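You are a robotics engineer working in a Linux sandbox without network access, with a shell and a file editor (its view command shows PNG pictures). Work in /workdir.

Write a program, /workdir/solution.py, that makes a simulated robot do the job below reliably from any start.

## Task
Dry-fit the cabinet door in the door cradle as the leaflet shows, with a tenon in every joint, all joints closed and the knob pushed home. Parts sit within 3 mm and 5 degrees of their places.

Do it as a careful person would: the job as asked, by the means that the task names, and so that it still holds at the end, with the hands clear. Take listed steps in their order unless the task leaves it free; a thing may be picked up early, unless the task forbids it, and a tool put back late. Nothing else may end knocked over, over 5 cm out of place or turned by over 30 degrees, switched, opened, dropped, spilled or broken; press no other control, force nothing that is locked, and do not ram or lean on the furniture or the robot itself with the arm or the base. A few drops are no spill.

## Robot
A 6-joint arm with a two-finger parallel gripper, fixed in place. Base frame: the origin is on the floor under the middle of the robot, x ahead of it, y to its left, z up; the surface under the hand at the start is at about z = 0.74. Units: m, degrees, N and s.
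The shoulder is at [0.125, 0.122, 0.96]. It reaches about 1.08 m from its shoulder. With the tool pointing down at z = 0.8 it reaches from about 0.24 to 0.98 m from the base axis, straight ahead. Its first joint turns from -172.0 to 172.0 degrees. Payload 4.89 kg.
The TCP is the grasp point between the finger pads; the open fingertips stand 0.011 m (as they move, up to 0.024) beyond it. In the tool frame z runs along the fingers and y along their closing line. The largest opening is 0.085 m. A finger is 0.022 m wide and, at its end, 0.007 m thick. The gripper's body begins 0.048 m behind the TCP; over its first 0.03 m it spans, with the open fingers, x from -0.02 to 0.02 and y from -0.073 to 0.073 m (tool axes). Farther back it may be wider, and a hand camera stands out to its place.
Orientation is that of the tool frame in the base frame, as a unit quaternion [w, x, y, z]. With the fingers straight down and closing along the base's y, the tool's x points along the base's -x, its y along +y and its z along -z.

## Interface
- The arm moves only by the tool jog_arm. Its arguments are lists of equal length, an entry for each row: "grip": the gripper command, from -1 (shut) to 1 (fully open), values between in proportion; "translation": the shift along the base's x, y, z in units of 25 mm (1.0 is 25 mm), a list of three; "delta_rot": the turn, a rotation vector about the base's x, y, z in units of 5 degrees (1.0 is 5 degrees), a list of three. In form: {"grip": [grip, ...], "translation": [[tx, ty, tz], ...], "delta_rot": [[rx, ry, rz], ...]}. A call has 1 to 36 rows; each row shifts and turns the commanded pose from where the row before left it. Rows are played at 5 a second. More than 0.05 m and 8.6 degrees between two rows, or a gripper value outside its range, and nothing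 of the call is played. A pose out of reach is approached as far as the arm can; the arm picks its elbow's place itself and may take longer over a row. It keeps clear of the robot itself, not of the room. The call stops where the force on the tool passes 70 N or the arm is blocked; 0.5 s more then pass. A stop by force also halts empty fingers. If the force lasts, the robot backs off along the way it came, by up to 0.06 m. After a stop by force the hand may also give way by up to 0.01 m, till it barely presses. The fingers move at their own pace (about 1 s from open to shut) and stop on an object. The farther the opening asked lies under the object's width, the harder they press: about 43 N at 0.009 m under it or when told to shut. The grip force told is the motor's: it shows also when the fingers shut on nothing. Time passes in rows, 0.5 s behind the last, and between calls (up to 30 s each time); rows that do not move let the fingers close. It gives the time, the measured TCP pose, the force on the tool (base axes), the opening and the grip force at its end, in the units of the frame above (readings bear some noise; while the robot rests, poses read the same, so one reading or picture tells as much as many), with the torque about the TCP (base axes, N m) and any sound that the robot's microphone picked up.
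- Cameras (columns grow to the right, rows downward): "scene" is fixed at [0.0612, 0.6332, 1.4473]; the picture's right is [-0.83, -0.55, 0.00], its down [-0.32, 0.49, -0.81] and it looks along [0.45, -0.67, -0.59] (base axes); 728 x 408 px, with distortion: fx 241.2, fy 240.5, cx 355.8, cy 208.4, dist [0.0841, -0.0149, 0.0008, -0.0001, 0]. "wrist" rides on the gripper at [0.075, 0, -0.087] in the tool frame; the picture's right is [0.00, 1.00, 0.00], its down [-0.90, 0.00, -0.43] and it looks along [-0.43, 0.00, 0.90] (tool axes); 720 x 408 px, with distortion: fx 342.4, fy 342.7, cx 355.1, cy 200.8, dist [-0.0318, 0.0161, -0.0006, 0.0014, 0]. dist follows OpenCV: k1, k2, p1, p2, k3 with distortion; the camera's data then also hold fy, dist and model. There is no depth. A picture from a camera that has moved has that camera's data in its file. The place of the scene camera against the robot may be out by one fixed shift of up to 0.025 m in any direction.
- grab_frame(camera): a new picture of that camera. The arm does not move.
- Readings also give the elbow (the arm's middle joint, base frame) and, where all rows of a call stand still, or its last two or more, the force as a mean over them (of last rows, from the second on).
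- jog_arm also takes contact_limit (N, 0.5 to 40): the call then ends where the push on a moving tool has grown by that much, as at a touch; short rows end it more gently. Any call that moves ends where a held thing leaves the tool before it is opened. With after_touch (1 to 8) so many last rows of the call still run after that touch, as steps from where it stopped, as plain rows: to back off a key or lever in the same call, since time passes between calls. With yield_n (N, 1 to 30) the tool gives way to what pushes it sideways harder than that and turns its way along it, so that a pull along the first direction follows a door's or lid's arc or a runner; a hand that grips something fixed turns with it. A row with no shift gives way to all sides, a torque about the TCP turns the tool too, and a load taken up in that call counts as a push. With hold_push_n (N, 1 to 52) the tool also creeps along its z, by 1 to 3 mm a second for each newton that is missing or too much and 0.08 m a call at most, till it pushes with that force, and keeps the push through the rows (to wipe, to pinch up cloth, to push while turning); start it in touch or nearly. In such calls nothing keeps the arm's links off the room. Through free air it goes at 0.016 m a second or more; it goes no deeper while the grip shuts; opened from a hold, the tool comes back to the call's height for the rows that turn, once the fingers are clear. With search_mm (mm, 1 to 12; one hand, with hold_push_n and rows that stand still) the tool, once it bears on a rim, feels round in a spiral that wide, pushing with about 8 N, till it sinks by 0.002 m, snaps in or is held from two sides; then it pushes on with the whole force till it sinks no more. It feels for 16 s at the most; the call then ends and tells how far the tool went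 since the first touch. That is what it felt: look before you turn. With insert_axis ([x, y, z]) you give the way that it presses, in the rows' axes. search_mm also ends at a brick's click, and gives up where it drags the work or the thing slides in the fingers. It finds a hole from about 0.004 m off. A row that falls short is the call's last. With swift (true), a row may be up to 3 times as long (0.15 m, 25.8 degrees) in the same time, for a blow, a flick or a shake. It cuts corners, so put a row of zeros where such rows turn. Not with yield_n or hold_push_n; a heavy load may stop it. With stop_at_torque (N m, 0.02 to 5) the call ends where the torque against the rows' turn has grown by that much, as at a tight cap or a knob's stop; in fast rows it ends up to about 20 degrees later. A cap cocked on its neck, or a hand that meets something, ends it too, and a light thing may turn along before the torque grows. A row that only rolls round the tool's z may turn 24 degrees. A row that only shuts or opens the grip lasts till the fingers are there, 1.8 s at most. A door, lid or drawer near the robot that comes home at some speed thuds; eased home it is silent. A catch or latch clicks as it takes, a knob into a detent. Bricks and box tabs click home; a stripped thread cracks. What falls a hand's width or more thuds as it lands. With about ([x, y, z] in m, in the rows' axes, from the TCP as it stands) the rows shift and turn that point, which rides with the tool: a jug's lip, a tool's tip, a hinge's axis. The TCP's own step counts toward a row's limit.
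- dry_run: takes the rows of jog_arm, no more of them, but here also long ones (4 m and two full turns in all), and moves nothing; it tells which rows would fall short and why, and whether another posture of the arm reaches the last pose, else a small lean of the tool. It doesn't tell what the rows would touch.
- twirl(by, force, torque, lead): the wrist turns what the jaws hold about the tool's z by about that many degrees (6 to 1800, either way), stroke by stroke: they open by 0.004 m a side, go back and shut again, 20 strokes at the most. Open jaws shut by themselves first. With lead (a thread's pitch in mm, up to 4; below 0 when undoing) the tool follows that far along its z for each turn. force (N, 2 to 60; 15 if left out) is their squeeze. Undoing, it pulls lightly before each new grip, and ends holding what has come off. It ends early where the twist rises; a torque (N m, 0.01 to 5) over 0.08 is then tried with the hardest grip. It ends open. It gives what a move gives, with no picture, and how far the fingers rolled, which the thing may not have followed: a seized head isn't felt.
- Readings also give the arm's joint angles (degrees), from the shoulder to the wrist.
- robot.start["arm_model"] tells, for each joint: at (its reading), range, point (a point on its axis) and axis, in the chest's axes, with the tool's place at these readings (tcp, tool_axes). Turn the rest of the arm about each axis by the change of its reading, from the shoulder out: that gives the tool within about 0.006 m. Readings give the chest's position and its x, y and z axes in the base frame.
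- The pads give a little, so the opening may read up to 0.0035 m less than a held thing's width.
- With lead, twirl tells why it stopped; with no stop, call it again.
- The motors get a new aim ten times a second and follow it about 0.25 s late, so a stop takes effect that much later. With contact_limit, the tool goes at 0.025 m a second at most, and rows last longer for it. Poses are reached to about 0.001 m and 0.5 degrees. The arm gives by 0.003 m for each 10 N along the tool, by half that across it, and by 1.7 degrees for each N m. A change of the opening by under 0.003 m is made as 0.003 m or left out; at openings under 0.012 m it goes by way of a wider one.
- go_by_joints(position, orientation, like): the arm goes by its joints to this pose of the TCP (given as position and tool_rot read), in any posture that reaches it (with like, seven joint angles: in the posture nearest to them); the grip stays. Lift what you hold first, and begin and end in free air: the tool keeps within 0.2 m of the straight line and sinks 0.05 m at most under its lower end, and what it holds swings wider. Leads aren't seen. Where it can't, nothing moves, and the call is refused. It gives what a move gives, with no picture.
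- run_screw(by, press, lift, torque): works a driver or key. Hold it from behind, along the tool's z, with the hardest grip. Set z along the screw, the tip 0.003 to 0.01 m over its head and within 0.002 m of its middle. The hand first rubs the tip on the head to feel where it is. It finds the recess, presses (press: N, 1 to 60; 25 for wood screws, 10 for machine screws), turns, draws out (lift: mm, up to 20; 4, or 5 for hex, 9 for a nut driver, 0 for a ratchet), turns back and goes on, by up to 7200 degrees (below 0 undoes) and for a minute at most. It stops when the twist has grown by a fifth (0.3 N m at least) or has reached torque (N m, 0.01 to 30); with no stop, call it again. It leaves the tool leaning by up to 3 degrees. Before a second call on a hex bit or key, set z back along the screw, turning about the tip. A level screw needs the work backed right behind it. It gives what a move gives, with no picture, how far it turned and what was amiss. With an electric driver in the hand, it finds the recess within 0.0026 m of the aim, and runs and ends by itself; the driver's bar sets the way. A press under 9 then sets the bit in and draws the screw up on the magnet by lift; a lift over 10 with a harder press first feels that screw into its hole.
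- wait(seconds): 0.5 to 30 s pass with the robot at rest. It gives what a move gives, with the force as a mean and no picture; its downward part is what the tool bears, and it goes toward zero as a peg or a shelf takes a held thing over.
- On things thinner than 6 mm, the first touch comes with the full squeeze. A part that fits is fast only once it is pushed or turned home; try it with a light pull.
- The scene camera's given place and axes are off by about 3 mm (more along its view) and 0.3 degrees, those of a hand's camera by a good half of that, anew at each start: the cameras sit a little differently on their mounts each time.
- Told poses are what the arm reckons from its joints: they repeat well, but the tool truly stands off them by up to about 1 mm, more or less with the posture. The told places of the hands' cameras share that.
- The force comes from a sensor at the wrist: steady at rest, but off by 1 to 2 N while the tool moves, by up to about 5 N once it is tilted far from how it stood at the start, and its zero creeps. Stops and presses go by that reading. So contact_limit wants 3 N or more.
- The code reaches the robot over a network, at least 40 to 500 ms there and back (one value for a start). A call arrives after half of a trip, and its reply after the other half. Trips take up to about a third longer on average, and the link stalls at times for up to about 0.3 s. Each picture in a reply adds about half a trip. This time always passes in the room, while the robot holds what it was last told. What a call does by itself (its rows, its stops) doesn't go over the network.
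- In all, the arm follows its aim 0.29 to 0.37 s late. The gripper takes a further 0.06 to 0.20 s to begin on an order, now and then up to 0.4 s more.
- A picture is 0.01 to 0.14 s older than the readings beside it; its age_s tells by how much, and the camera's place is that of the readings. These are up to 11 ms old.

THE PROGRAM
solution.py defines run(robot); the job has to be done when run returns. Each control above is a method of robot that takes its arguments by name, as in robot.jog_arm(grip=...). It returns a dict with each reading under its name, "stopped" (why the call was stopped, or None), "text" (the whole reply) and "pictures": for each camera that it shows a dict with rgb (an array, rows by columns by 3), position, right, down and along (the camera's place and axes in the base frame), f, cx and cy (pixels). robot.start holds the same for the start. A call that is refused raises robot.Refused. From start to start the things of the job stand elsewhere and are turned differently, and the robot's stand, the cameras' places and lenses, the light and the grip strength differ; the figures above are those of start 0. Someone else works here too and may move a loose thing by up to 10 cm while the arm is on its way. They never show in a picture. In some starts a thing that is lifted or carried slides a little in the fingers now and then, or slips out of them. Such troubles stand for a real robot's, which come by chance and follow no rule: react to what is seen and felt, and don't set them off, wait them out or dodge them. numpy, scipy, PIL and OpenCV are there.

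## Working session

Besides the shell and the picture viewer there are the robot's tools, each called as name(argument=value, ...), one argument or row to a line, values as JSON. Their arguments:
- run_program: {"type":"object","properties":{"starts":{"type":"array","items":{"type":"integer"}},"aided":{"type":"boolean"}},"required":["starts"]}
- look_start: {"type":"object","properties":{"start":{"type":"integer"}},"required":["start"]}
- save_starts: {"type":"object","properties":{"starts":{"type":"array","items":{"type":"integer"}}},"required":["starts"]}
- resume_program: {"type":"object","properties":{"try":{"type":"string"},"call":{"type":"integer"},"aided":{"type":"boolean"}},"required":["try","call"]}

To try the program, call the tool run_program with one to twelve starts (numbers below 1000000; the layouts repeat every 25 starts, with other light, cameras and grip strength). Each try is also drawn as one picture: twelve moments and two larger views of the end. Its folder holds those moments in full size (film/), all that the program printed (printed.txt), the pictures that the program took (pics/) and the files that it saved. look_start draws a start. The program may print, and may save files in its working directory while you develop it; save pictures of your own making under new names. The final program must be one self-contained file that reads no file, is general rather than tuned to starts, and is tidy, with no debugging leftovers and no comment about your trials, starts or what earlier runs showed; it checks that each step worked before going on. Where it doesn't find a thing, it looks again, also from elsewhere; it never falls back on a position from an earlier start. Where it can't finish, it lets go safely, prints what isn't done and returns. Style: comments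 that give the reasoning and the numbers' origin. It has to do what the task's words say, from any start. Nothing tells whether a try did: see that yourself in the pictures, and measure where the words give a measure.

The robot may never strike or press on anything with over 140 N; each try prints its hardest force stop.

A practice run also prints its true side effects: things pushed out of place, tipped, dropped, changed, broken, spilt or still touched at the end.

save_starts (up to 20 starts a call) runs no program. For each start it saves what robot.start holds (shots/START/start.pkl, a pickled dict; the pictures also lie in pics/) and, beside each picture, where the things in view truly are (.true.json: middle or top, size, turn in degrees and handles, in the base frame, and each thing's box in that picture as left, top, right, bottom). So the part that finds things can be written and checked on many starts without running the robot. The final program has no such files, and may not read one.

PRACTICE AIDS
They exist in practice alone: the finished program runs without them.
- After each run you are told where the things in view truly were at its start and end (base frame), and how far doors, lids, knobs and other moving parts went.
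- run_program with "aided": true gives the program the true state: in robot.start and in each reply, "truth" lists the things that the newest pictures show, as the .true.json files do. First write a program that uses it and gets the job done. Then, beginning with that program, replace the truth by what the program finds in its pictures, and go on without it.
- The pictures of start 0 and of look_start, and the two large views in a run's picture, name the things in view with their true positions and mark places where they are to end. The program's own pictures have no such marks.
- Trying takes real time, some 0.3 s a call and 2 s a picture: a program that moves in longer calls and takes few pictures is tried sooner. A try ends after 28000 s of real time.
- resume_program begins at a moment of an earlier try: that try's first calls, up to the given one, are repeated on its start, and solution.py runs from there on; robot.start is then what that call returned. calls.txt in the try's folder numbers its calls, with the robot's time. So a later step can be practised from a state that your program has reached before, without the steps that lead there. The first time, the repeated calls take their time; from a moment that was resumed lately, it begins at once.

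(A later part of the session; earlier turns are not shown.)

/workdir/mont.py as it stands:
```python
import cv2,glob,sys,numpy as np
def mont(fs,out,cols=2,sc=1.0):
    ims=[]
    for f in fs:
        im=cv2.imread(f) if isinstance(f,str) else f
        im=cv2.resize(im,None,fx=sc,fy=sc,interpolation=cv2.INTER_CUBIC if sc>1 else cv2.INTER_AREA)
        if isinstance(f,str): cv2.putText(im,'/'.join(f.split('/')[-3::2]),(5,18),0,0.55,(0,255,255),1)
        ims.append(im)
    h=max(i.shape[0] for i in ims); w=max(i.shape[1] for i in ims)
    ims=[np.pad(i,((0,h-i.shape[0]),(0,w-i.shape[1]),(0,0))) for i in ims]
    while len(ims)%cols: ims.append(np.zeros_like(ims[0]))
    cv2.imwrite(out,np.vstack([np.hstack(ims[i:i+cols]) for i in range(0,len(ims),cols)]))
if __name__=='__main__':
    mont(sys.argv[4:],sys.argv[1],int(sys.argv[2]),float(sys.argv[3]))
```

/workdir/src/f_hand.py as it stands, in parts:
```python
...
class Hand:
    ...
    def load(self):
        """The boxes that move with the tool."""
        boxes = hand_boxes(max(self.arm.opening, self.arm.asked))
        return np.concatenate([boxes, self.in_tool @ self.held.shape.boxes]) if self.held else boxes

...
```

```bash
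cd /workdir && cat src/e_arm.py src/f_hand.py
```

```text
# ---------------------------------------------------------------------------------------------
# The arm: its reach, its paths and the calls that move it
# ---------------------------------------------------------------------------------------------

# From robot.start["arm_model"].
SHOULDER = np.array([60.0, 0.0, 960.0])
UPPER_ARM, FOREARM, WRIST_OFFSET, WRIST_LINK, WRIST_TO_TCP = 425.0, 392.0, 134.0, 100.0, 242.0
FULL_STRETCH = UPPER_ARM + FOREARM - 4
WIDEST = 85.0


class Posture:
    """How the arm stands for a pose of the tool, with the elbow up as it is at the start."""

    def __init__(self, tool):
        pointing = tool[:3, 2]
        self.wrist = tool[:3, 3] - WRIST_TO_TCP * pointing
        x, y, _ = self.wrist - SHOULDER
        swing = np.arctan2(y, x) - np.arcsin(WRIST_OFFSET / max(np.hypot(x, y), WRIST_OFFSET))
        self.across = np.array([-np.sin(swing), np.cos(swing), 0])
        self.link = unit(np.cross(pointing, self.across))
        self.forearm_end = self.wrist - WRIST_LINK * self.link - WRIST_OFFSET * self.across
        self.stretch = norm(self.forearm_end - SHOULDER)
        self.roll = np.degrees(np.arctan2(self.link @ tool[:3, 1], -self.link @ tool[:3, 0]))

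        out = np.cross(self.across, Z)
        chord = unit(self.forearm_end - SHOULDER)
        along = min(UPPER_ARM, (self.stretch + (UPPER_ARM ** 2 - FOREARM ** 2) / self.stretch) / 2)
        self.elbow = (SHOULDER + along * chord
                      + np.sqrt(UPPER_ARM ** 2 - along ** 2) * np.cross(chord, self.across))
        forearm = self.forearm_end - self.elbow
        bend = np.degrees(np.arctan2(forearm @ out, forearm[2]) % (2 * np.pi)
                          - np.arctan2(self.link @ out, self.link[2])) + 90
        # The joints' ranges with some room to spare; near the last limit two axes fall in line.
        self.possible = (250 < self.stretch < FULL_STRETCH and abs(self.roll) < 168
                         and 0 < bend % 360 < 245 and abs(pointing @ self.across) < 0.88)

    def boxes(self):
        """The forearm and the three wrist housings, all about 85 mm thick."""
        knuckle = self.forearm_end + WRIST_OFFSET * self.across
        pointing = np.cross(self.across, self.link)
        return np.array([rod(self.elbow, self.forearm_end, self.across, 50, 45, 40),
                         rod(self.forearm_end, knuckle, self.link, 42, 42, 55),
                         rod(knuckle, self.wrist, pointing, 48, 48, 50)])


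def within_reach(tool):
    """The pose drawn in towards the base as far as the arm's length demands."""
    while (excess := Posture(tool).stretch - FULL_STRETCH) > 0:
        inward = unit((SHOULDER - tool[:3, 3]) * (1, 1, 0))
        tool = shift(*inward * (excess + 0.5)) @ tool
    return tool


def sweep(start, goal):
    """Poses, a row apart, from start to goal; the last joint turns straight to its new angle,
    so it stays in its range even where that is the long way round."""
    rolls = Posture(start).roll, Posture(goal).roll
    angle = max(norm(rotation_between(start, goal)), abs(rolls[1] - rolls[0]))
    rows = int(max(norm(goal[:3, 3] - start[:3, 3]) / 32, angle / 5.5)) + 1
    poses = []
    for share in np.arange(1, rows) / rows:
        blend = start + share * (goal - start)
        pointing = unit(blend[:3, 2])
        side = unit(np.cross(pointing, (1, 0.5, 0.6)))
        pose = shift(*blend[:3, 3])
        pose[:3, :3] = np.c_[side, np.cross(pointing, side), pointing]
        pose = within_reach(pose)
        poses.append(pose @ turn(z=rolls[0] + share * (rolls[1] - rolls[0]) - Posture(pose).roll))
    return poses + [goal]


class Slipped(Failed):
    """The held part has left the fingers."""


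class Arm:
    """The robot's controls, in mm and degrees."""

    def __init__(self, robot):
        self.robot = robot
        self.reading = robot.start
        self.lens = Lens(robot.start["pictures"]["wrist"])
        self.asked = WIDEST  # the opening last asked for
        self.holding = None  # the opening at which the fingers stopped on a part

    @property
    def tool(self):
        w, x, y, z = self.reading["tool_rot"]
        pose = shift(*1000 * np.array(self.reading["position"]))
        pose[:3, :3] = Rotation.from_quat([x, y, z, w]).as_matrix()
        return pose

    @property
    def opening(self):
        return 1000 * self.reading["grip_width"]

    @property
    def wrench(self):
        """Force (N) and torque (N m) on the tool; the force as a mean after still rows."""
        force = self.reading.get("mean force", self.reading["wrist_force"])
        return np.r_[force, self.reading["ft_torque"]]

    def play(self, steps, **options):
        """Play rows of (shift, turn); tell whether all of them were played."""
        steps = np.array(steps, float)
        for rows in np.array_split(steps, len(steps) // 37 + 1):
            self.reading = self.robot.jog_arm(
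                grip=[2 * self.asked / WIDEST - 1] * len(rows), translation=(rows[:, :3] / 25).tolist(),
                delta_rot=(rows[:, 3:] / 5).tolist(), **options)
            if self.holding is not None and self.opening < self.holding - 3.5:
                self.holding = None
                raise Slipped("the part left the fingers")
            if self.reading["stopped"] or "out of reach" in self.reading["text"]:
                return False
        return True

    def follow(self, poses, **options):
        steps = [np.r_[b[:3, 3] - a[:3, 3], rotation_between(a, b)]
                 for a, b in zip([self.tool, *poses], poses)]
        return self.play(steps, **options)

    def move_by(self, offset, pace=20.0, rest=0, **options):
        """Shift the tool in rows of at most `pace` mm, then stand still for `rest` rows."""
        rows = int(norm(offset) / pace) + 1
        return self.play([np.r_[offset, 0, 0, 0] / rows] * rows + [np.zeros(6)] * rest, **options)

    def grip(self, opening):
        """Open or shut the fingers, and wait till they stand."""
        if opening > 0:
            self.holding = None
        self.asked = opening
        for _ in range(4):
            before = self.opening
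            self.play([np.zeros(6)])
            if abs(self.opening - opening) < 2 or abs(self.opening - before) < 0.3:
                break

    def look(self):
        self.play([np.zeros(6)])  # the arm comes to rest, and the reading is as new as the picture
        picture = self.robot.grab_frame(camera="wrist")["pictures"]["wrist"]
        return View(self.lens, picture, self.tool[:3, 3], self.opening)


# ---------------------------------------------------------------------------------------------
# Handling: getting about without touching, and taking, carrying and letting go of parts
# ---------------------------------------------------------------------------------------------

TABLE_TOP = box(300, 1400, -900, 900, TABLE - 40, TABLE)
OVER_LOOSE_PARTS = TABLE + 155  # a panel in the stand, the tallest of them, ends 132 mm up
ROOMY = 25.0                    # the gap kept on the way, where there is that much room
SEEN = 0.42                     # a thing that is there agrees by 0.55 to 0.9, others by under 0.35


class Grasp:
    """A way to hold a part: the tool's pose in the part's frame, and the width between the pads."""

    def __init__(self, tool, width, bite, pitch, cost):
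        self.tool, self.width, self.bite, self.pitch, self.cost = tool, width, bite, pitch, cost
        self.spare = 20.0  # how much wider the fingers come down

    @property
    def opening(self):
        return min(WIDEST, self.width + self.spare)


def grasps(part):
    """The ways to take a part from above as it now rests, the plainest first.

    The pads must lie flat on two faces, so the tool may only lean about their closing line.
    `bite` is how far down from the top they reach.
    """
    options = []
    up = np.rint(unit(np.eye(3)[abs(part.pose[2, :3]).argmax()] * part.pose[2, :3]))
    for closing in (X, -X, Y, -Y, Z, -Z):
        if closing @ up or (part.shape is KNOB and closing[2]):
            continue
        frame = np.eye(4)
        frame[:3, :3] = np.c_[np.cross(closing, up), closing, up]
        length, width, height = 2 * abs(frame[:3, :3].T @ part.shape.half)
        if width > WIDEST - 12:
            continue
        bites = {PLAIN_STILE: (24, 14), BORED_STILE: (24, 14), TENON: (15, 11),
                 KNOB: (15,)}.get(part.shape, (32, 18))
        offsets = (0, -35, 35, -70, 70) if length > 200 else (0,)
        for bite, offset, pitch in itertools.product(bites, offsets, range(-50, 51, 10)):
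            cost = ((pitch / 25) ** 2 + abs(offset) / 25 + 0.6 * (bite != bites[0])
                    + 3 * (closing[1] == 0))
            tool = (frame @ shift(offset, 0, (height - bite) / 2) @ turn(y=pitch) @ DOWN
                    @ shift(z=bite / 2 - fingertip(width)))
            options.append(Grasp(tool, width, bite, pitch, cost))
    return sorted(options, key=lambda grasp: grasp.cost)


class Hand:
    """The arm among the things: it knows where they are and what it holds."""

    def __init__(self, robot):
        self.arm = Arm(robot)
        self.things = []
        self.room = np.array([TABLE_TOP])  # and the wall, once the leaflet shows where that is
        self.held = None
        self.grasp = None
        self.in_tool = None  # the held part's pose in the tool frame

    # ----- Getting about

    def obstacles(self, without=()):
        return np.concatenate([self.room, boxes_of(self.things, [self.held, *without])])

    def load(self):
        """The boxes that move with the tool."""
        boxes = hand_boxes(max(self.arm.opening, self.arm.asked))
        return np.concatenate([boxes, self.in_tool @ self.held.shape.boxes]) if self.held else boxes

    @staticmethod
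    def gap(tools, load, obstacles):
        """The least gap over these poses of the tool; -inf if the arm cannot take one of them."""
        postures = [Posture(tool) for tool in tools]
        if not all(posture.possible for posture in postures):
            return -np.inf
        boxes = [tool @ load for tool in tools] + [posture.boxes() for posture in postures]
        return clearance(np.concatenate(boxes), obstacles)

    def routes(self, start, goal, load):
        """Lists of corners from start to goal, the lowest first.  Long ways lead over the height
        of all loose parts, since one of them may have been moved since it was seen."""
        if norm(goal[:2, 3] - start[:2, 3]) < 130 and norm(rotation_between(start, goal)) < 25:
            yield [goal]
        hang = max(end[2, 3] - corners(end @ load)[:, 2].min() for end in (start, goal))
        for height in OVER_LOOSE_PARTS + hang + np.arange(0, 240, 30):
            over = [within_reach(shift(z=max(0, height - end[2, 3])) @ end) for end in (start, goal)]
            yield [*over, goal]
            inner = [shift(*unit((SHOULDER - end[:3, 3]) * (1, 1, 0)) * 90) @ end for end in over]
            yield [over[0], *inner, over[1], goal]

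    def travel(self, goal):
        """Go to a pose of the tool by the first route that is no tighter than its own two ends."""
        start, load, obstacles = self.arm.tool, self.load(), self.obstacles()
        at_start, at_goal = (max(0, self.gap([end], load, obstacles)) for end in (start, goal))
        best, best_lack = None, np.inf
        for route in self.routes(start, goal, load):
            legs = [sweep(a, b) for a, b in zip([start, *route], route)
                    if norm(a[:3, 3] - b[:3, 3]) + norm(rotation_between(a, b)) > 0.01]
            path = [start, *itertools.chain(*legs)]
            path = [between(a, b, share) for a, b in zip(path, path[1:]) for share in (0.5, 1)]
            lack = 0
            for tool in path:
                # Away from either end the gap must open up.
                wanted = min(ROOMY, *(gap - 1 + norm(tool[:3, 3] - end[:3, 3]) / 8
                                      for gap, end in ((at_start, start), (at_goal, goal))))
                gap = self.gap([tool], load, obstacles)
                lack = max(lack, np.inf if gap < min(wanted, 3) else wanted - gap)
                if lack >= best_lack:
                    break
            if lack < best_lack:
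                best, best_lack = legs, lack
            if best_lack == 0:
                break
        if best is None:
            raise Failed("there is no clear way for the arm")
        for leg in best:
            if not self.arm.follow(leg):
                raise Failed(f"the arm was stopped on its way ({self.arm.reading['stopped']})")

    def settle(self, goal, points, tolerance):
        """Correct the tool till these points (tool frame) are where the goal pose has them.

        The arm lands some 0.4 mm off, differently for every aim; so it takes part of the error
        at a time, and stops at the first landing that is good enough.
        """
        self.arm.follow([goal])
        for attempt in range(7):
            errors = apply(goal, points) - apply(self.arm.tool, points)
            if norm(errors * (1, 1, 0.5), axis=1).max() < tolerance * (1 + attempt / 6):
                break
            twist = rotation_between(self.arm.tool, goal)
            twist *= 0.7 * (norm(twist) > 0.12)  # less than that is the reading's rounding
            lever = apply(self.arm.tool, points).mean(0) - self.arm.tool[:3, 3]
            self.arm.play([np.r_[0.7 * errors.mean(0) - np.cross(np.radians(twist), lever), twist]])

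    # ----- Looking

    def look(self):
        view = self.arm.look()
        if self.held:
            self.held.pose = view.tool @ self.in_tool
        return view

    @staticmethod
    def viewpoint(spot, attitude, height, aside=0.0):
        """The tool, turned as `attitude`, with its camera `height` over a spot and as nearly above
        it as the upper, finger-free half of the picture allows."""
        lean = np.degrees(np.arctan2(attitude[2, 0], -attitude[2, 2]))
        angle = np.radians(np.clip(lean + 4, 7, 26))
        ray = attitude[:3, :3] @ (-np.sin(angle), 0, np.cos(angle))
        tool = attitude.copy()
        tool[:3, 3] = spot + ray * height / ray[2] + attitude[:3, :3] @ (aside * Y - CAMERA[:3, 3])
        return within_reach(tool)

    def look_at(self, spots, attitude, height, asides=(-35, 35)):
        """Views of each spot from two sides, each from as low as leaves the hand in free air."""
        views = []
        for spot in spots:
            asides = asides[::-1]
            for aside in asides:
                for rise in range(0, 180, 20):
                    tool = self.viewpoint(spot, attitude, height + rise, aside)
                    if self.gap([tool], self.load(), self.obstacles()) > 14:
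                        self.travel(tool)
                        views.append(self.look())
                        break
        if not views:
            raise Failed("there is no room to look")
        return views

    # ----- Taking and letting go

    def rate(self, grasp, pose, rise, obstacles):
        """The cost of holding a part at this pose and of coming and going by `rise` over it."""
        tools = [shift(z=z) @ pose @ grasp.tool for z in (0, max(rise, grasp.bite + 6))]
        stretch = max(Posture(tool).stretch for tool in tools)
        gap = self.gap(tools, hand_boxes(grasp.opening), obstacles)
        # The fingers always come within 4 mm of the top that a tenon goes into.
        if gap < 1.5:
            return np.inf
        return max(0, 12 - gap) / 2.5 + max(0, stretch - 790) / 12

    def plan(self, part, goals, rise, obstacles, goal_obstacles):
        """The cheapest (cost, grasp, goal pose) to take a part and to bring it to one of the goals."""
        best = (np.inf, None, None)
        for grasp in grasps(part):
            if grasp.cost >= best[0]:
                break
            if clearance(grasp.tool @ hand_boxes(grasp.opening), part.shape.boxes) < 3:
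                continue
            taking = grasp.cost + self.rate(grasp, part.pose, 22, obstacles)
            for goal in goals if taking < best[0] else []:
                cost = taking + self.rate(grasp, goal, rise, goal_obstacles)
                if cost < best[0]:
                    best = cost, grasp, goal
        return best

    def take(self, part, grasp):
        """Look at the part once more from just above, take it and lift it."""
        arm = self.arm
        arm.grip(grasp.opening)
        views = []
        if part.shape is BORED_STILE:  # its blank top tells nothing of where it is lengthwise
            ends = apply(part.pose, [(x, 0, part.shape.half[2]) for x in (-140, 140)])
            views = self.look_at(ends, part.pose @ grasp.tool, 170, asides=(0,))
        for rise in (grasp.bite + 70, grasp.bite + 16):
            self.travel(within_reach(shift(z=rise) @ part.pose @ grasp.tool))
            views.append(self.look())
            spread = on_level(2.5, 1 if part.shape.half.max() > 100 else 2.5, 0.3)
            fit(part, views, self.things, spread)
            if agreement(part, views[-1:], self.things) < SEEN:
                raise Lost(part)
        fit(part, views[-1:] if part.shape is not BORED_STILE else views, self.things,
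            on_level(0.4, 0.3, 0.3), search=False)

        tool = part.pose @ grasp.tool
        self.settle(shift(z=grasp.bite + 6) @ tool, [(0, 0, 20)], 0.6)
        if not arm.move_by(tool[:3, 3] - arm.tool[:3, 3], pace=4, contact_limit=6):
            arm.move_by(15 * Z)
            raise Lost(part)
        before = arm.tool
        arm.grip(0)
        if abs(arm.opening - grasp.width) > 2.5:
            arm.grip(grasp.opening)
            arm.move_by((grasp.bite + 8) * Z)
            raise Lost(part)
        arm.holding = arm.opening

        # The pads bring the part into their middle and square to them; they leave the rest as it was.
        error = inv(before) @ part.pose @ grasp.tool
        pitch = rotation_between(UPRIGHT, error)[1]
        self.in_tool = shift(error[0, 3], 0, error[2, 3]) @ turn(y=pitch) @ inv(grasp.tool)
        self.held, self.grasp = part, grasp
        arm.move_by(22 * Z, pace=8)

    def check_hold(self, views):
        """Measure the part in the fingers, where it may have slid."""
        part = self.held
        for view in views:
            pose = view.tool @ self.in_tool
            pads = apply(view.tool, (0, 0, 12)) - pose[:3, 3]
            results = []
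            for shifts, turns in (((0.3, 0.3, 0.4), (0.2, 0.25, 0.2)), ((2, 0.3, 3), (0.2, 2.5, 0.2))):
                part.pose = pose
                results.append((fit(part, [view], self.things, freedom(view.tool, shifts, turns, pads)),
                                part.pose))
            slid = int(results[1][0] > results[0][0] + 0.1)
            part.pose = results[slid][1]
            self.in_tool = inv(view.tool) @ part.pose

    def let_go(self):
        part, grasp = self.held, self.grasp
        part.pose = self.arm.tool @ self.in_tool
        self.held = None
        self.arm.grip(grasp.opening)
        self.arm.move_by((grasp.bite + 6) * Z, pace=8)


class Lost(Failed):
    """A part is not where it was last seen."""

    def __init__(self, part):
        super().__init__(f"the {part.shape.name} is not where it was seen")
        self.part = part
```

```bash
cd /workdir && cat src/g_job.py src/z_debug.py && cat dev.py rec.py lay.py
```

```text
# ---------------------------------------------------------------------------------------------
# The job
# ---------------------------------------------------------------------------------------------

class Seat:
    """A part's place in the door.

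    `pose` is in the cradle's frame, `depth` is the way from first touch to home, and `guides`
    lists the (seat, x) whose parts it meets there first; None stands for the cradle.
    """

    def __init__(self, name, shape, pose, depth, guides):
        self.name, self.shape, self.pose, self.depth, self.guides = name, shape, pose, depth, guides
        self.part = None


def door_seats():
    """The seats in the order of the leaflet."""
    stile_top = CRADLE_FLOOR + 45
    rail_top = stile_top + 110
    proud = 40 - MORTISE_DEPTH  # how far a tenon stands out
    sides = ("first", "middle", "last")
    bottom = Seat("plain stile", PLAIN_STILE, shift(z=stile_top - 22.5), 22, [(None, -135), (None, 135)])
    lower = [Seat(f"{side} lower tenon", TENON, shift(x, 0, stile_top + proud - 20), MORTISE_DEPTH,
                  [(bottom, x - 7), (bottom, x + 7)]) for side, x in zip(sides, MORTISES)]
    rails = [Seat(f"{side} rail", END_RAIL if x else TWIN_RAIL,
                  shift(x, 0, stile_top + 55) @ turn(z=180 * (x > 0)), proud, [(tenon, x)])
             for side, x, tenon in zip(sides, MORTISES, lower)]
    panels = [Seat(f"{side} panel", PANEL, shift(x, 0, stile_top - GROOVE_DEPTH + 62),
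                   110 + GROOVE_DEPTH, [(a, x - 45), (b, x + 45)])
              for side, x, a, b in zip(sides[::2], (-63.5, 63.5), rails, rails[1:])]
    upper = [Seat(f"{side} upper tenon", TENON, shift(x, 0, rail_top + proud - 20), MORTISE_DEPTH,
                  [(rail, x - 7), (rail, x + 7)]) for side, x, rail in zip(sides, MORTISES, rails)]
    top = Seat("bored stile", BORED_STILE, shift(z=rail_top + 22.5), proud, list(zip(upper, MORTISES)))
    return [bottom, *lower, *rails, *panels, *upper, top]


class Job:
    def __init__(self, robot):
        self.hand = Hand(robot)
        self.arm = self.hand.arm
        self.things = self.hand.things
        self.seats = door_seats()
        self.cradle = None
        self.knob_home = False

    def loose(self, shape):
        built = [seat.part for seat in self.seats]
        return [thing for thing in self.things if thing.shape is shape and thing not in built]

    # ----- Finding the things

    def survey(self):
        """Twelve overlapping views of the bench, from above the leaflet's top (265 mm)."""
        self.arm.grip(WIDEST)
        views = []
        for row, (x, tilt) in enumerate(((520, 20), (670, 12), (820, 0))):
            for y in (-450, -210, 30, 270)[::1 - row % 2 * 2]:
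                self.hand.travel(within_reach(shift(x, y, TABLE + 350) @ turn(y=tilt) @ DOWN))
                views.append(self.hand.look())
        return Survey(views)

    def look_closer(self, thing):
        """Two views of a thing from either side, with the hand over all loose parts."""
        spot = thing.place * (1, 1, 0) + Z * corners(thing.boxes)[:, 2].max()
        outward = np.degrees(np.arctan2(spot[1], spot[0]))
        attitude = turn(z=outward) @ turn(y=np.interp(norm(spot[:2]), (750, 1000), (10, -12))) @ DOWN
        return self.hand.look_at([spot], attitude, OVER_LOOSE_PARTS + 125 - spot[2], asides=(-55, 55))

    def find(self, survey, variants, number=1, floors=(TABLE,)):
        """Find things of like outline; `variants` lists the (shape, turn) that they may prove to be."""
        shape = variants[0][0]
        spread = on_level(2, 1 if shape.half.max() > 100 else 4)
        ranked = []
        for floor in floors:
            for score, pose in survey.candidates(shape, resting(shape, UPRIGHT, floor), 6 + 2 * number):
                thing = Thing(shape, pose)
                if self.has_room(thing, floor):
                    fit(thing, survey.views, self.things, spread)
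                    ranked.append((score + weakest_agreement(thing, survey.views, self.things), floor, thing))
        found = []
        for score, floor, thing in sorted(ranked, key=lambda entry: -entry[0])[:number + 4]:
            if len(found) == number or not self.has_room(thing, floor):
                continue
            close = self.look_closer(thing)
            views = survey.views + close
            fit(thing, views, self.things, spread)
            thing = max((Thing(shape, thing.pose @ turned) for shape, turned in variants),
                        key=lambda variant: evidence(variant, views, self.things))
            fit(thing, views, self.things, spread, search=False)
            if weakest_agreement(thing, close, self.things) > SEEN:
                found.append(thing)
                self.things.append(thing)
        return found

    def has_room(self, thing, floor):
        """Whether a thing could be there: clear of what is known, and with something under it."""
        known = boxes_of(self.things)
        if floor > TABLE and clearance(shift(z=-3) @ thing.boxes, known) > 0:
            return False
        return clearance(grown(thing.boxes, -3), known) > 0

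    def find_cradle(self, survey):
        """Find the cradle, and from views of it with the hand turned three ways the camera's mount."""
        for _, pose in survey.candidates(CRADLE, shift(z=TABLE), 3):
            cradle, views = Thing(CRADLE, pose), []
            for yaw, x in ((0, -135), (0, 135), (90, 135), (90, -135), (-90, -135), (-90, 135)):
                attitude = turn(z=yaw) @ turn(y=5) @ DOWN
                views += self.hand.look_at([apply(pose, (x, 0, 20))], attitude, 280, asides=(0,))
            # The told mount is good to about 2 mm and 0.25 degrees.
            mount_spread = freedom(UPRIGHT, (2, 2, 2), (0.25, 0.25, 0.25))
            self.arm.lens.mount = CAMERA
            fit(cradle, views, self.things, on_level(2, 0.5), mount_spread=mount_spread)
            if weakest_agreement(cradle, views, self.things) > SEEN:
                self.cradle = cradle
                self.things.append(cradle)
                return views
        raise Failed("the cradle was not found")

    def face_cradle(self, views):
        """Turn the cradle's model so that its -y is the side on which KNOB SIDE is printed."""
        x, y = np.meshgrid(np.arange(-36, 37, 1.0), np.arange(35, 42, 1.0))
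        ink = []
        for side in (-1, 1):
            points = apply(self.cradle.pose, np.c_[x.ravel(), side * y.ravel(), 0.5 + CRADLE_FLOOR + 0 * x.ravel()])
            contrasts = [0.0]
            for view in views:
                seen = view.sees(points, grown(boxes_of(self.things, [self.cradle]), 4))
                if seen.mean() > 0.4:
                    red = view.sample(view.project(points[seen])[None])[0, :, 0]
                    contrasts.append(abs(np.diff(red)).mean() / red.mean())
            ink.append(np.percentile(contrasts, 75))
        if ink[1] > ink[0]:
            self.cradle.pose = self.cradle.pose @ turn(z=180)

    def fill_holder(self, holder, shape, places, views):
        for place in places:
            part = Thing(shape, holder.pose @ shift(*place))
            self.things.append(part)
        for part in self.loose(shape):
            if fit(part, views, self.things, on_level(0.7, 0.7)) < SEEN - 0.1:
                self.things.remove(part)

    def find_everything(self):
        survey = self.survey()
        leaflet = survey.leaflet()
        self.things.append(leaflet)
        wall = leaflet.place[0] + 215
        self.hand.room = np.array([TABLE_TOP, box(wall, wall + 100, -900, 900, TABLE, 1600)])
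        both_ways = [UPRIGHT, turn(z=180)]

        views = self.find_cradle(survey)
        survey = Survey(survey.views + views)
        block, = self.find(survey, [(BLOCK, way) for way in both_ways])
        self.fill_holder(block, TENON, [(x, y, 20) for x, y in SOCKETS], survey.views)
        stand, = self.find(survey, [(STAND, UPRIGHT)])
        self.fill_holder(stand, PANEL, [(0, y, 58) for y in SLOTS], survey.views)
        self.find(survey, [(BORED_STILE, way) for way in both_ways] + [(PLAIN_STILE, UPRIGHT)], 2)
        self.find(survey, [(TWIN_RAIL, UPRIGHT)] + [(END_RAIL, way) for way in both_ways], 3)
        self.find(survey, [(KNOB, UPRIGHT)], floors=(TABLE, TABLE + CRADLE_FLOOR))
        self.face_cradle(survey.views)

    # ----- Building

    def mouth(self, seat):
        """Where (base frame) the part's lower end meets its guides, if these stand as drawn."""
        height = seat.pose[2, 3] - seat.shape.half[2] + seat.depth
        return apply(self.cradle.pose, [(x, 0, height) for _, x in seat.guides])

    def entry(self, seat):
        """The part's pose at first touch, following its guides as they were last seen."""
        drawn = self.mouth(seat)
        seen = [apply(guide.part.pose @ inv(self.cradle.pose @ guide.pose), point) if guide else point
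                for (guide, _), point in zip(seat.guides, drawn)]
        off = (seen - drawn) @ self.cradle.pose[:3, :3]
        xs = np.array([x for _, x in seat.guides]) - seat.pose[0, 3]
        slope = np.polyfit(xs, off[:, 1], 1)[0] if len(xs) > 1 else 0.0
        off[:, 1] -= slope * xs
        middle = (off.max(0) + off.min(0)) / 2
        return self.cradle.pose @ shift(*middle + seat.depth * Z) @ seat.pose @ turn(z=np.degrees(slope))

    def spots(self, points):
        return points if norm(points[0] - points[-1]) > 120 else [points.mean(0)]

    def sight(self, seat, attitude):
        """With the part in hand, measure it and its guides in the same pictures."""
        hand = self.hand
        mouth = self.mouth(seat)
        lowest = hand.in_tool @ seat.shape.boxes
        camera_over_part = (attitude @ CAMERA)[2, 3] - corners(attitude @ lowest)[:, 2].min()
        views = hand.look_at(self.spots(mouth), attitude, camera_over_part + 18)
        hand.check_hold(views[-2:])
        guides = {guide.part if guide else self.cradle for guide, _ in seat.guides}
        for guide in guides:
            held_by_view = HeldViews(views, hand)
            spread = freedom(guide.pose, (0.6, 0.6, 0.4), (0.15, 0.15, 0.3 if guide.shape.half[0] > 100 else 0.8))
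            if fit(guide, held_by_view, [t for t in self.things if t is not hand.held], spread) < SEEN - 0.1:
                raise Failed(f"the {guide.shape.name} that is to take the {seat.name} does not show")

    def insert(self, seat, symmetry):
        hand, arm = self.hand, self.arm
        half = seat.shape.half
        ends = apply(hand.in_tool @ inv(symmetry), [(x, 0, -half[2]) for x in (-half[0], half[0])])
        entry = self.entry(seat) @ symmetry @ inv(hand.in_tool)
        hand.travel(shift(z=16) @ entry)
        across = self.cradle.pose[:3, :3]
        for offset in ((0, 0), (0, 0.7), (0, -0.7), (0.8, 0), (-0.8, 0), (0, 1.4), (0, -1.4), (1.6, 0), (-1.6, 0)):
            hand.settle(shift(*across @ (*offset, 2.5)) @ entry, ends, 0.28)
            arm.move_by(0 * Z, rest=2)
            free = arm.wrench
            blocked = False
            for step in (3.5, 1.5, 1.5):
                arm.move_by(-step * Z, pace=2, rest=2)
                push = arm.wrench - free
                note("probe", offset, arm.tool[:3, 3] - entry[:3, 3], push[:3] @ across, push[3:] @ across)
                if push[2] > 4 or norm(push[3:]) > 0.3:
                    blocked = True
                    break
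            if not blocked:
                break
            arm.move_by(6.5 * Z)
        else:
            raise Failed(f"the {seat.name} does not go in")
        home = entry[2, 3] - seat.depth
        for offset in ((0, 0.5), (0, -1), (0.6, 0.5), (-1.2, 0), (0.6, 1), (0, -2), None):
            arm.move_by((home - 5 - arm.tool[2, 3]) * Z, pace=3.5, contact_limit=8)
            note("down", arm.tool[2, 3] - home, arm.wrench, arm.reading["stopped"] is not None)
            if arm.tool[2, 3] < home + 2:
                return
            if offset is None:
                raise Failed(f"the {seat.name} sticks {arm.tool[2, 3] - home:.0f} mm short of home")
            arm.move_by(1.5 * Z)
            arm.move_by(across @ (*offset, 0))

    def check(self, seat, part, attitude):
        """Look at a part that was let go; it must be where its guides put it."""
        expected = shift(z=-seat.depth) @ self.entry(seat)
        half = seat.shape.half
        part.pose = expected
        top = apply(expected, [(x, 0, half[2]) for x in (20 - half[0], half[0] - 20)])
        views = self.hand.look_at(self.spots(top), attitude, 135)
        slant = 0.2 if half[0] > 100 else 0.6
        seen = fit(part, views, self.things, freedom(expected, (1, 1, 1), (0.5, slant, slant)))
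        off = inv(expected) @ part.pose
        note("check", seen, off[:3, 3], rotation_between(UPRIGHT, off))
        if seen < SEEN - 0.1 or abs(off[:3, 3]).max() > 2.2:
            raise Failed(f"the {seat.name} does not sit in its place")

    def fill(self, seat):
        hand = self.hand
        goals = [self.cradle.pose @ seat.pose @ symmetry for symmetry in seat.shape.symmetries
                 if symmetry[2, 2] > 0]
        plans = []
        for part in self.loose(seat.shape):
            obstacles = hand.obstacles([part])
            cost, grasp, goal = hand.plan(part, goals, seat.depth + 20, obstacles, obstacles)
            plans.append((cost + norm(part.place[:2]) / 500, part, grasp, goal))
        cost, part, grasp, goal = min(plans, key=lambda plan: plan[0])
        note("plan", seat.name, cost, grasp and (grasp.pitch, grasp.bite, grasp.width))
        if grasp is None:
            raise Failed(f"the {seat.name} cannot be reached")
        hand.take(part, grasp)
        hand.check_hold([hand.look()])
        self.sight(seat, goal @ grasp.tool)
        self.insert(seat, inv(self.cradle.pose @ seat.pose) @ goal)
        hand.let_go()
        self.check(seat, part, goal @ grasp.tool)
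        seat.part = part

    def run(self):
        self.find_everything()
        for seat in self.seats:
            self.fill(seat)


def HeldViews(views, hand):
    for view in views:
        view.fingers = np.concatenate([view.fingers, grown(view.tool @ hand.in_tool @ hand.held.shape.boxes, 1)])
    return views


def run(robot):
    Job(robot).run()

# ---- development only
import pickle as _pk, traceback as _tb, time as _time
_LOG=[]; _REC=[]; _VIEWS=[]; _JOB=[]
def _f(a):
    if isinstance(a,(float,np.floating)): return '%.2f'%a
    if isinstance(a,np.ndarray): return '['+' '.join('%.2f'%v for v in a.ravel())+']'
    return str(a)
def note(*a): _LOG.append('%d %s'%(_N[0],' '.join(map(_f,a))))
_N=[0]
_look=Arm.look
def _lk(self):
    v=_look(self); v.id=len(_VIEWS); v.call=_N[0]; _VIEWS.append(v); return v
Arm.look=_lk
_fit=fit
def fit(thing,views,things,spread,*a,**k):
    before=thing.pose; r=_fit(thing,views,things,spread,*a,**k)
    _REC.append(dict(name=thing.shape.name,before=before,after=thing.pose,views=[v.id for v in views],things=[(t.shape.name,t.pose) for t in things if t is not thing],spread=spread,score=r,call=_N[0],mount=views[0].lens.mount,by=_tb.extract_stack()[-2].name))
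    return r
class _Count:
    def __init__(s,r): s._r=r; s.start=r.start; s.Refused=r.Refused; s.truth=[]
    def __getattr__(s,n):
        def f(**k):
            r=getattr(s._r,n)(**k); _N[0]+=1
            if n=='grab_frame': s.truth.append(r.get('truth'))
            if r.get('stopped') and 'as much as was asked' not in r['stopped']: note('STOP',r['stopped'][:200])
            for l in r['text'].split('\n'):
                if 'heard' in l or 'out of reach' in l: note('TEXT',l[:160])
            return r
        return f
_init=Job.__init__
def _ini(self,robot): _init(self,robot); _JOB.append(self)
Job.__init__=_ini
_run=run
def run(robot):
    t=_time.process_time(); c=_Count(robot)
    try: (globals().get('experiment') or _run)(c)
    except Exception: _LOG.append(_tb.format_exc()[-900:]); print(_LOG[-1][-300:])
    j=_JOB[-1]
    _pk.dump(dict(rec=_REC,views=[dict(tool=v.tool,fingers=v.fingers,call=v.call) for v in _VIEWS],truth=c.truth,things=[(t.shape.name,t.pose) for t in j.things],seats=[j.things.index(s.part) if s.part else None for s in j.seats],mount=j.arm.lens.mount,room=j.hand.room),open('rec.pkl','wb'))
    open('log.txt','w').write('\n'.join(_LOG)+'\n')
    print('cpu',round(_time.process_time()-t),'seats',sum(s.part is not None for s in j.seats))
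import pickle,glob,cv2,numpy as np,sys,time
def load(files=None):
    g={}
    src=''.join(open(f).read() for f in sorted(glob.glob('/workdir/src/[a-y]_*.py')))
    exec(compile(src,'solution_src','exec'),g); open('/tmp/solution_src','w').write(src); return g
globals().update({k:v for k,v in load().items() if not k.startswith('__')})
from mont import mont
def old_views(run):
    S=pickle.load(open(f'/workdir/runs/{run}/shots.pkl','rb')); S=[s for s in S if s['pic']['rgb'].shape[1]==720]; lens=Lens(S[0]['pic']); V=[]
    for s in S:
        v=View(lens,s['pic'],np.array(s['last']['position'])*1000,s['last']['grip_width']*1000); v.rgb=s['pic']['rgb']; v.truth=s['rd'].get('truth'); v.tag=s['tag']; V.append(v)
    return V
def draw(v,things,only=None,sc=2,crop=None,fingers=False,gamma=0.75,dots=True):
    im=cv2.resize(v.rgb[...,::-1],None,fx=sc,fy=sc,interpolation=cv2.INTER_CUBIC); im=(255*(im/255.)**gamma).astype(np.uint8)
    for t in (things if only is None else only) if dots else []:
        tr=Tracks(v,t,things,2)
        if not tr.count: continue
        o,s=tr.nearest(2)
        for u,q in zip(tr.pixels,s*np.exp(-0.5*(o/0.8)**2)): cv2.circle(im,tuple(((u+.5)*sc-.5).round().astype(int)),1,(0,255,0) if q>0.4 else (0,0,255),-1)
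    if fingers:
        for b in v.fingers: cv2.polylines(im,[cv2.convexHull((v.project(corners(b))*sc).astype(np.int32))],True,(255,255,0),1)
    if crop is not None:
        u=v.project(np.array([crop[0]],float))[0]; w,h=crop[1:]; x=int(np.clip(u[0]-w/2,0,720-w)*sc); y=int(np.clip(u[1]-h/2,0,408-h)*sc); im=im[y:y+int(h*sc),x:x+int(w*sc)]
    return im
def ps(p):
    r=rotation_between(turn(z=heading(p)),p)
    return '(%.2f %.2f %.2f yaw %.2f tilt %.2f %.2f)'%(*p[:3,3],heading(p),r[0],r[1])
np.set_printoptions(precision=2,suppress=True,linewidth=150)
from dev import *
import json,os
SH={s.name:s for s in (PLAIN_STILE,BORED_STILE,END_RAIL,TWIN_RAIL,TENON,PANEL,KNOB,CRADLE,BLOCK,STAND,LEAFLET)}
class Run:
    def __init__(s,name):
        s.d=sorted(glob.glob(f'/workdir/runs/*{name}*'))[-1]; s.R=pickle.load(open(s.d+'/rec.pkl','rb')); s.rec=s.R['rec']
        s.files=sorted(glob.glob(s.d+'/pics/*_wrist.png'),key=lambda f:int(os.path.basename(f).split('_')[0]))[-len(s.R['views']):]; s.cache={}; s.lens=None
    def view(s,i):
        if i not in s.cache:
            f=s.files[i]; pic=json.load(open(f[:-3]+'json')); pic['rgb']=cv2.imread(f)[...,::-1].copy()
            if s.lens is None: s.lens=Lens(pic); s.lens.mount=s.R['mount']
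            v=View(s.lens,pic,s.R['views'][i]['tool'][:3,3],85); v.fingers=s.R['views'][i]['fingers']; v.rgb=pic['rgb']; v.id=i; s.cache[i]=v
        return s.cache[i]
    def scene(s,k):
        r=s.rec[k]; t=Thing(SH[r['name']],r['after']); return t,[s.view(i) for i in r['views']],[Thing(SH[n],p) for n,p in r['things']]
    def list(s,by=None,a=0,b=None):
        for k,r in list(enumerate(s.rec))[a:b]:
            if by and r['by'] not in by: continue
            d=inv(r['before'])@r['after']
            print(k,'c%d'%r['call'],r['by'],r['name'],'v%d'%r['views'][-1],'%.2f'%r['score'],np.round(r['after'][:3,3],1),'d',d[:3,3],rotation_between(UPRIGHT,d))
    def show(s,ks,out='pics/m1.png',cols=3,size=(240,170),sc=2,last=2,at=None,**kw):
        ims=[]
        for k in ks:
            t,V,T=s.scene(k)
            for v in V[-last:]:
                tr=Tracks(v,t,T,2); c=at if at is not None else tr.points.mean(0) if tr.count else t.place
                im=draw(v,T,[t],sc=sc,crop=(c,*size),**kw); cv2.putText(im,f'{k} v{v.id}',(4,16),0,0.55,(0,255,255),1); ims.append(im)
        mont(ims,out,cols,1)
import pickle,json,numpy as np
AB={'plain door stile':'PS','bored door stile':'BS','door end rail':'ER','twin-grooved rail':'TR','beech tenon':'te','walnut door panel':'pa','walnut door knob':'kn','tenon block':'TB','rail stand':'RS','cabinet door leaflet':'LF'}
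def truth(L):
    out={}
    ts=[]
    for s in pickle.load(open(f'runs/012_start{25+L}/shots.pkl','rb')): ts+=s['rd']['truth']
    for c in ['scene','wrist']: ts+=json.load(open(f'shots/{L}/pics/000_{c}.true.json'))['things']
    for t in ts:
        n=AB.get(t['name'],t['name']); k=(n,tuple(np.round(t['centre'],2)))
        if not any(o[0]==n and np.hypot(*(np.array(v['centre'][:2])-t['centre'][:2]))<0.01 for o,v in out.items()): out[k]=t
    return [(k[0],v) for k,v in sorted(out.items())]
if __name__=='__main__':
  for L in range(12):
    T=truth(L)
    print(L,' '.join('%s(%d,%d,%d)'%(n,t['centre'][0]*1000,t['centre'][1]*1000,t['yaw']) for n,t in T if n not in('te',)),'nte',sum(n=='te' for n,t in T))
```

```bash
cd /workdir && ls runs/017_start25 runs/008_start0 runs/006_start0 | head -60; cat runs/017_start25/log.txt | head -50; cat runs/017_start25/printed.txt | tail -30; tail -30 runs/017_start25/calls.txt | cut -c1-200
```

```text
runs/006_start0:
calls.txt
film
film.png
pics
printed.txt
shots.pkl
solution.py

runs/008_start0:
calls.txt
film
film.png
pics
printed.txt
shots.pkl
solution.py

runs/017_start25:
calls.txt
film
film.png
log.txt
pics
printed.txt
rec.pkl
solution.py
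134 plan plain stile 1.64 (0, 24, np.float64(20.0))
182 probe (0, 0) [0.18 0.01 -0.42] [0.06 -0.29 1.33] [0.29 -0.29 0.10]
193 probe (0, 0.7) [0.18 -0.19 -0.42] [-0.19 -0.14 1.20] [-0.03 -0.26 -0.01]
194 probe (0, 0.7) [0.48 0.71 -1.12] [-0.83 -0.92 4.11] [0.03 -0.44 -0.06]
205 probe (0, -0.7) [-1.22 0.01 1.08] [0.19 -1.44 4.62] [-0.01 0.20 -0.03]
215 probe (0.8, 0) [-0.12 -0.99 -0.22] [-0.80 0.65 3.25] [-0.04 0.25 -0.02]
216 probe (0.8, 0) [-0.02 -1.09 -1.52] [0.60 1.19 3.83] [-0.16 0.17 0.01]
217 probe (0.8, 0) [-0.12 -0.89 -2.22] [1.04 2.12 4.42] [-0.04 0.26 0.05]
222 probe (-0.8, 0) [0.28 0.41 -0.92] [0.02 -1.32 0.59] [-0.05 -0.10 -0.11]
223 probe (-0.8, 0) [-0.02 0.71 -2.02] [0.33 -0.23 1.46] [0.04 -0.08 -0.07]
224 probe (-0.8, 0) [0.28 0.71 -3.82] [-0.11 -0.27 1.22] [-0.10 -0.01 -0.20]
225 down 11.88 [-0.20 -1.20 1.60 0.05 -0.04 0.01] True
228 down 11.88 [0.40 -1.00 0.90 0.30 0.03 -0.02] True
231 down 11.88 [1.60 -1.30 0.90 0.19 0.17 0.00] True
234 down 11.58 [0.60 -0.70 0.00 0.06 0.06 0.05] True
237 down 11.88 [0.70 -1.20 0.40 0.24 0.07 0.07] True
240 down 11.68 [0.20 -1.50 0.60 0.25 0.02 -0.01] True
243 down 11.78 [3.50 -1.20 0.50 0.04 0.00 -0.01] True
Traceback (most recent call last):
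  File "solution.py", line 1414, in run
    try: (globals().get('experiment') or _run)(c)
         ~~~~~~~~~~~~~~~~~~~~~~~~~~~~~~~~~~~~~^^^
  File "solution.py", line 1377, in run
    Job(robot).run()
    ~~~~~~~~~~~~~~^^
  File "solution.py", line 1367, in run
    self.fill(seat)
    ~~~~~~~~~^^^^^^
  File "solution.py", line 1359, in fill
    self.insert(seat, inv(self.cradle.pose @ seat.pose) @ goal)
    ~~~~~~~~~~~^^^^^^^^^^^^^^^^^^^^^^^^^^^^^^^^^^^^^^^^^^^^^^^^
  File "solution.py", line 1325, in insert
    raise Failed(f"the {seat.name} sticks {arm.tool[2, 3] - home:.0f} mm short of home")
<run_path>.Failed: the plain stile sticks 12 mm short of home

inv(self.cradle.pose @ seat.pose) @ goal)
    ~~~~~~~~~~~^^^^^^^^^^^^^^^^^^^^^^^^^^^^^^^^^^^^^^^^^^^^^^^^
  File "solution.py", line 1325, in insert
    raise Failed(f"the {seat.name} sticks {arm.tool[2, 3] - home:.0f} mm short of home")
<run_path>.Failed: the plain stile sticks 12 mm short of home

cpu 20 seats 0
214 278.7 s jog_arm
215 280.2 s jog_arm
216 281.6 s jog_arm
217 282.9 s jog_arm
218 283.8 s jog_arm
219 284.8 s jog_arm
220 285.7 s jog_arm
221 287.0 s jog_arm
222 288.5 s jog_arm
223 289.9 s jog_arm
224 291.2 s jog_arm
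225 292.8 s jog_arm
226 293.7 s jog_arm
227 294.6 s jog_arm
228 295.9 s jog_arm
229 296.9 s jog_arm
230 297.8 s jog_arm
231 299.2 s jog_arm
232 300.1 s jog_arm
233 301.1 s jog_arm
234 302.4 s jog_arm
235 303.3 s jog_arm
236 304.2 s jog_arm
237 305.6 s jog_arm
238 306.5 s jog_arm
239 307.4 s jog_arm
240 308.7 s jog_arm
241 309.6 s jog_arm
242 310.6 s jog_arm
243 311.9 s jog_arm
```

View /workdir/start0/pics/000_scene.png

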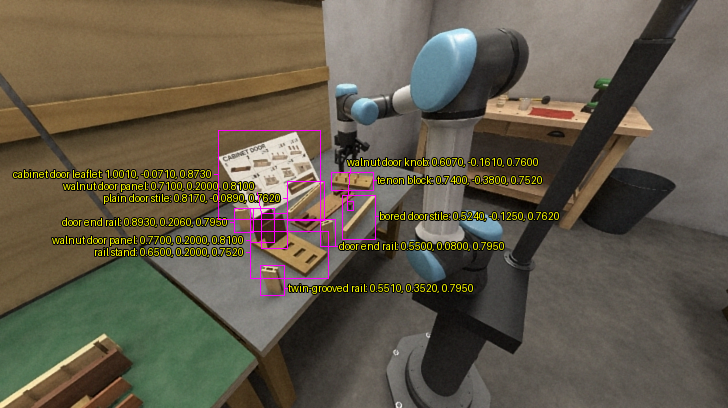

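```bash
cd /workdir && cat > /tmp/q.py <<'E'
import pickle,glob
for r in ['005','006','007','008','009','010','011']:
    f=glob.glob(f'runs/{r}_start0/shots.pkl')
    if not f: continue
    S=pickle.load(open(f[0],'rb'))
    last={}
    for s in S:
        for t in s['rd'].get('truth') or []:
            if 'stile' in t['name'] or 'cradle' in t['name']: last[t['name']]=(t['centre'],t.get('size'),t.get('yaw'),s['tag'])
    print(r,len(S),last)
E
python3 /tmp/q.py; ls runs/017_start25/pics | tail -8; ls runs/017_start25/film; python3 - <<'E'
import json
t=json.load(open('/workdir/shots/0/pics/000_scene.true.json'))
print(t.keys())
for k in t:
    if k!='things': print(k,t[k])
for x in t['things']: print(x)
E
```

```text
005 33 {'plain door stile': ([0.817, -0.089, 0.762], [0.3, 0.02, 0.045], 100.0, 'bored'), 'bored door stile': ([0.524, -0.125, 0.762], [0.3, 0.02, 0.045], 96.0, 'bored')}
006 15 {'plain door stile': ([0.71, -0.1, 0.774], [0.3, 0.02, 0.045], 90.0, 'after'), 'bored door stile': ([0.524, -0.125, 0.762], [0.3, 0.02, 0.045], 96.0, 'after')}
008 13 {'plain door stile': ([0.711, -0.1, 0.774], [0.3, 0.02, 0.045], 90.0, 'after'), 'bored door stile': ([0.71, -0.1, 0.929], [0.3, 0.02, 0.045], -90.0, 'after')}
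009 7 {'plain door stile': ([0.71, -0.1, 0.774], [0.3, 0.02, 0.045], 90.0, 'top'), 'bored door stile': ([0.711, -0.1, 0.929], [0.3, 0.02, 0.045], -90.0, 'top')}
010 11 {'plain door stile': ([0.711, -0.1, 0.775], [0.3, 0.02, 0.045], 90.0, 'top'), 'bored door stile': ([0.738, -0.099, 0.929], [0.3, 0.02, 0.045], -90.0, 'top')}
011 11 {'plain door stile': ([0.71, -0.1, 0.774], [0.3, 0.02, 0.045], 90.0, 'top'), 'bored door stile': ([0.709, -0.107, 0.884], [0.3, 0.02, 0.045], -89.0, 'top')}
178_wrist.json
178_wrist.png
183_wrist.json
183_wrist.png
189_wrist.json
189_wrist.png
194_wrist.json
194_wrist.png
00_0s.png
01_19s.png
02_39s.png
03_70s.png
04_103s.png
05_123s.png
06_140s.png
07_168s.png
08_198s.png
09_235s.png
10_276s.png
11_312s.png
dict_keys(['time_s', 'things'])
time_s 0.0
{'name': 'plain door stile', 'centre': [0.817, -0.089, 0.762], 'size': [0.3, 0.02, 0.045], 'yaw': 100.0, 'tilt': 0, 'foot_top_z': [0.74, 0.785], 'box': [287, 181, 324, 220]}
{'name': 'bored door stile', 'centre': [0.524, -0.125, 0.762], 'size': [0.3, 0.02, 0.045], 'yaw': 96.0, 'tilt': 0, 'foot_top_z': [0.74, 0.785], 'box': [342, 195, 375, 239]}
{'name': 'door end rail', 'centre': [0.55, 0.08, 0.795], 'size': [0.046, 0.02, 0.11], 'yaw': 67.0, 'tilt': 0, 'foot_top_z': [0.74, 0.85], 'box': [320, 219, 335, 246]}
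{'name': 'beech tenon', 'centre': [0.706, -0.358, 0.772], 'size': [0.022, 0.008, 0.04], 'yaw': -71.0, 'tilt': 0, 'foot_top_z': [0.752, 0.792]}
{'name': 'beech tenon', 'centre': [0.779, -0.401, 0.772], 'size': [0.022, 0.008, 0.04], 'yaw': -71.0, 'tilt': 0, 'foot_top_z': [0.752, 0.792]}
{'name': 'twin-grooved rail', 'centre': [0.551, 0.352, 0.795], 'size': [0.046, 0.02, 0.11], 'yaw': -156.0, 'tilt': 0, 'foot_top_z': [0.74, 0.85], 'box': [260, 265, 284, 295]}
{'name': 'beech tenon', 'centre': [0.727, -0.419, 0.772], 'size': [0.022, 0.008, 0.04], 'yaw': -71.0, 'tilt': 0, 'foot_top_z': [0.752, 0.792]}
{'name': 'door end rail', 'centre': [0.893, 0.206, 0.795], 'size': [0.046, 0.02, 0.11], 'yaw': -136.0, 'tilt': 0, 'foot_top_z': [0.74, 0.85], 'box': [234, 208, 253, 232]}
{'name': 'beech tenon', 'centre': [0.758, -0.34, 0.772], 'size': [0.022, 0.008, 0.04], 'yaw': -71.0, 'tilt': 0, 'foot_top_z': [0.752, 0.792]}
{'name': 'walnut door panel', 'centre': [0.71, 0.2, 0.81], 'size': [0.095, 0.006, 0.124], 'yaw': -90.0, 'tilt': 0, 'foot_top_z': [0.748, 0.872], 'box': [261, 213, 287, 248]}
{'name': 'walnut door panel', 'centre': [0.77, 0.2, 0.81], 'size': [0.095, 0.006, 0.124], 'yaw': -90.0, 'tilt': 0, 'foot_top_z': [0.748, 0.872], 'box': [250, 208, 274, 242]}
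{'name': 'walnut door knob', 'centre': [0.607, -0.161, 0.76], 'size': [0.028, 0.028, 0.04], 'yaw': 156.0, 'tilt': 0, 'foot_top_z': [0.74, 0.78], 'box': [347, 201, 353, 210]}
{'name': 'tenon block', 'centre': [0.74, -0.38, 0.752], 'size': [0.12, 0.22, 0.024], 'yaw': -71.0, 'tilt': 0, 'foot_top_z': [0.74, 0.764], 'box': [331, 172, 373, 190]}
{'name': 'rail stand', 'centre': [0.65, 0.2, 0.752], 'size': [0.12, 0.29, 0.024], 'yaw': -90.0, 'tilt': 0, 'foot_top_z': [0.74, 0.764], 'box': [250, 231, 328, 278]}
{'name': 'cabinet door leaflet', 'centre': [1.001, -0.071, 0.873], 'size': [0.42, 0.193, 0.265], 'yaw': -94.0, 'tilt': 0, 'foot_top_z': [0.74, 1.005], 'box': [218, 130, 320, 219]}
```

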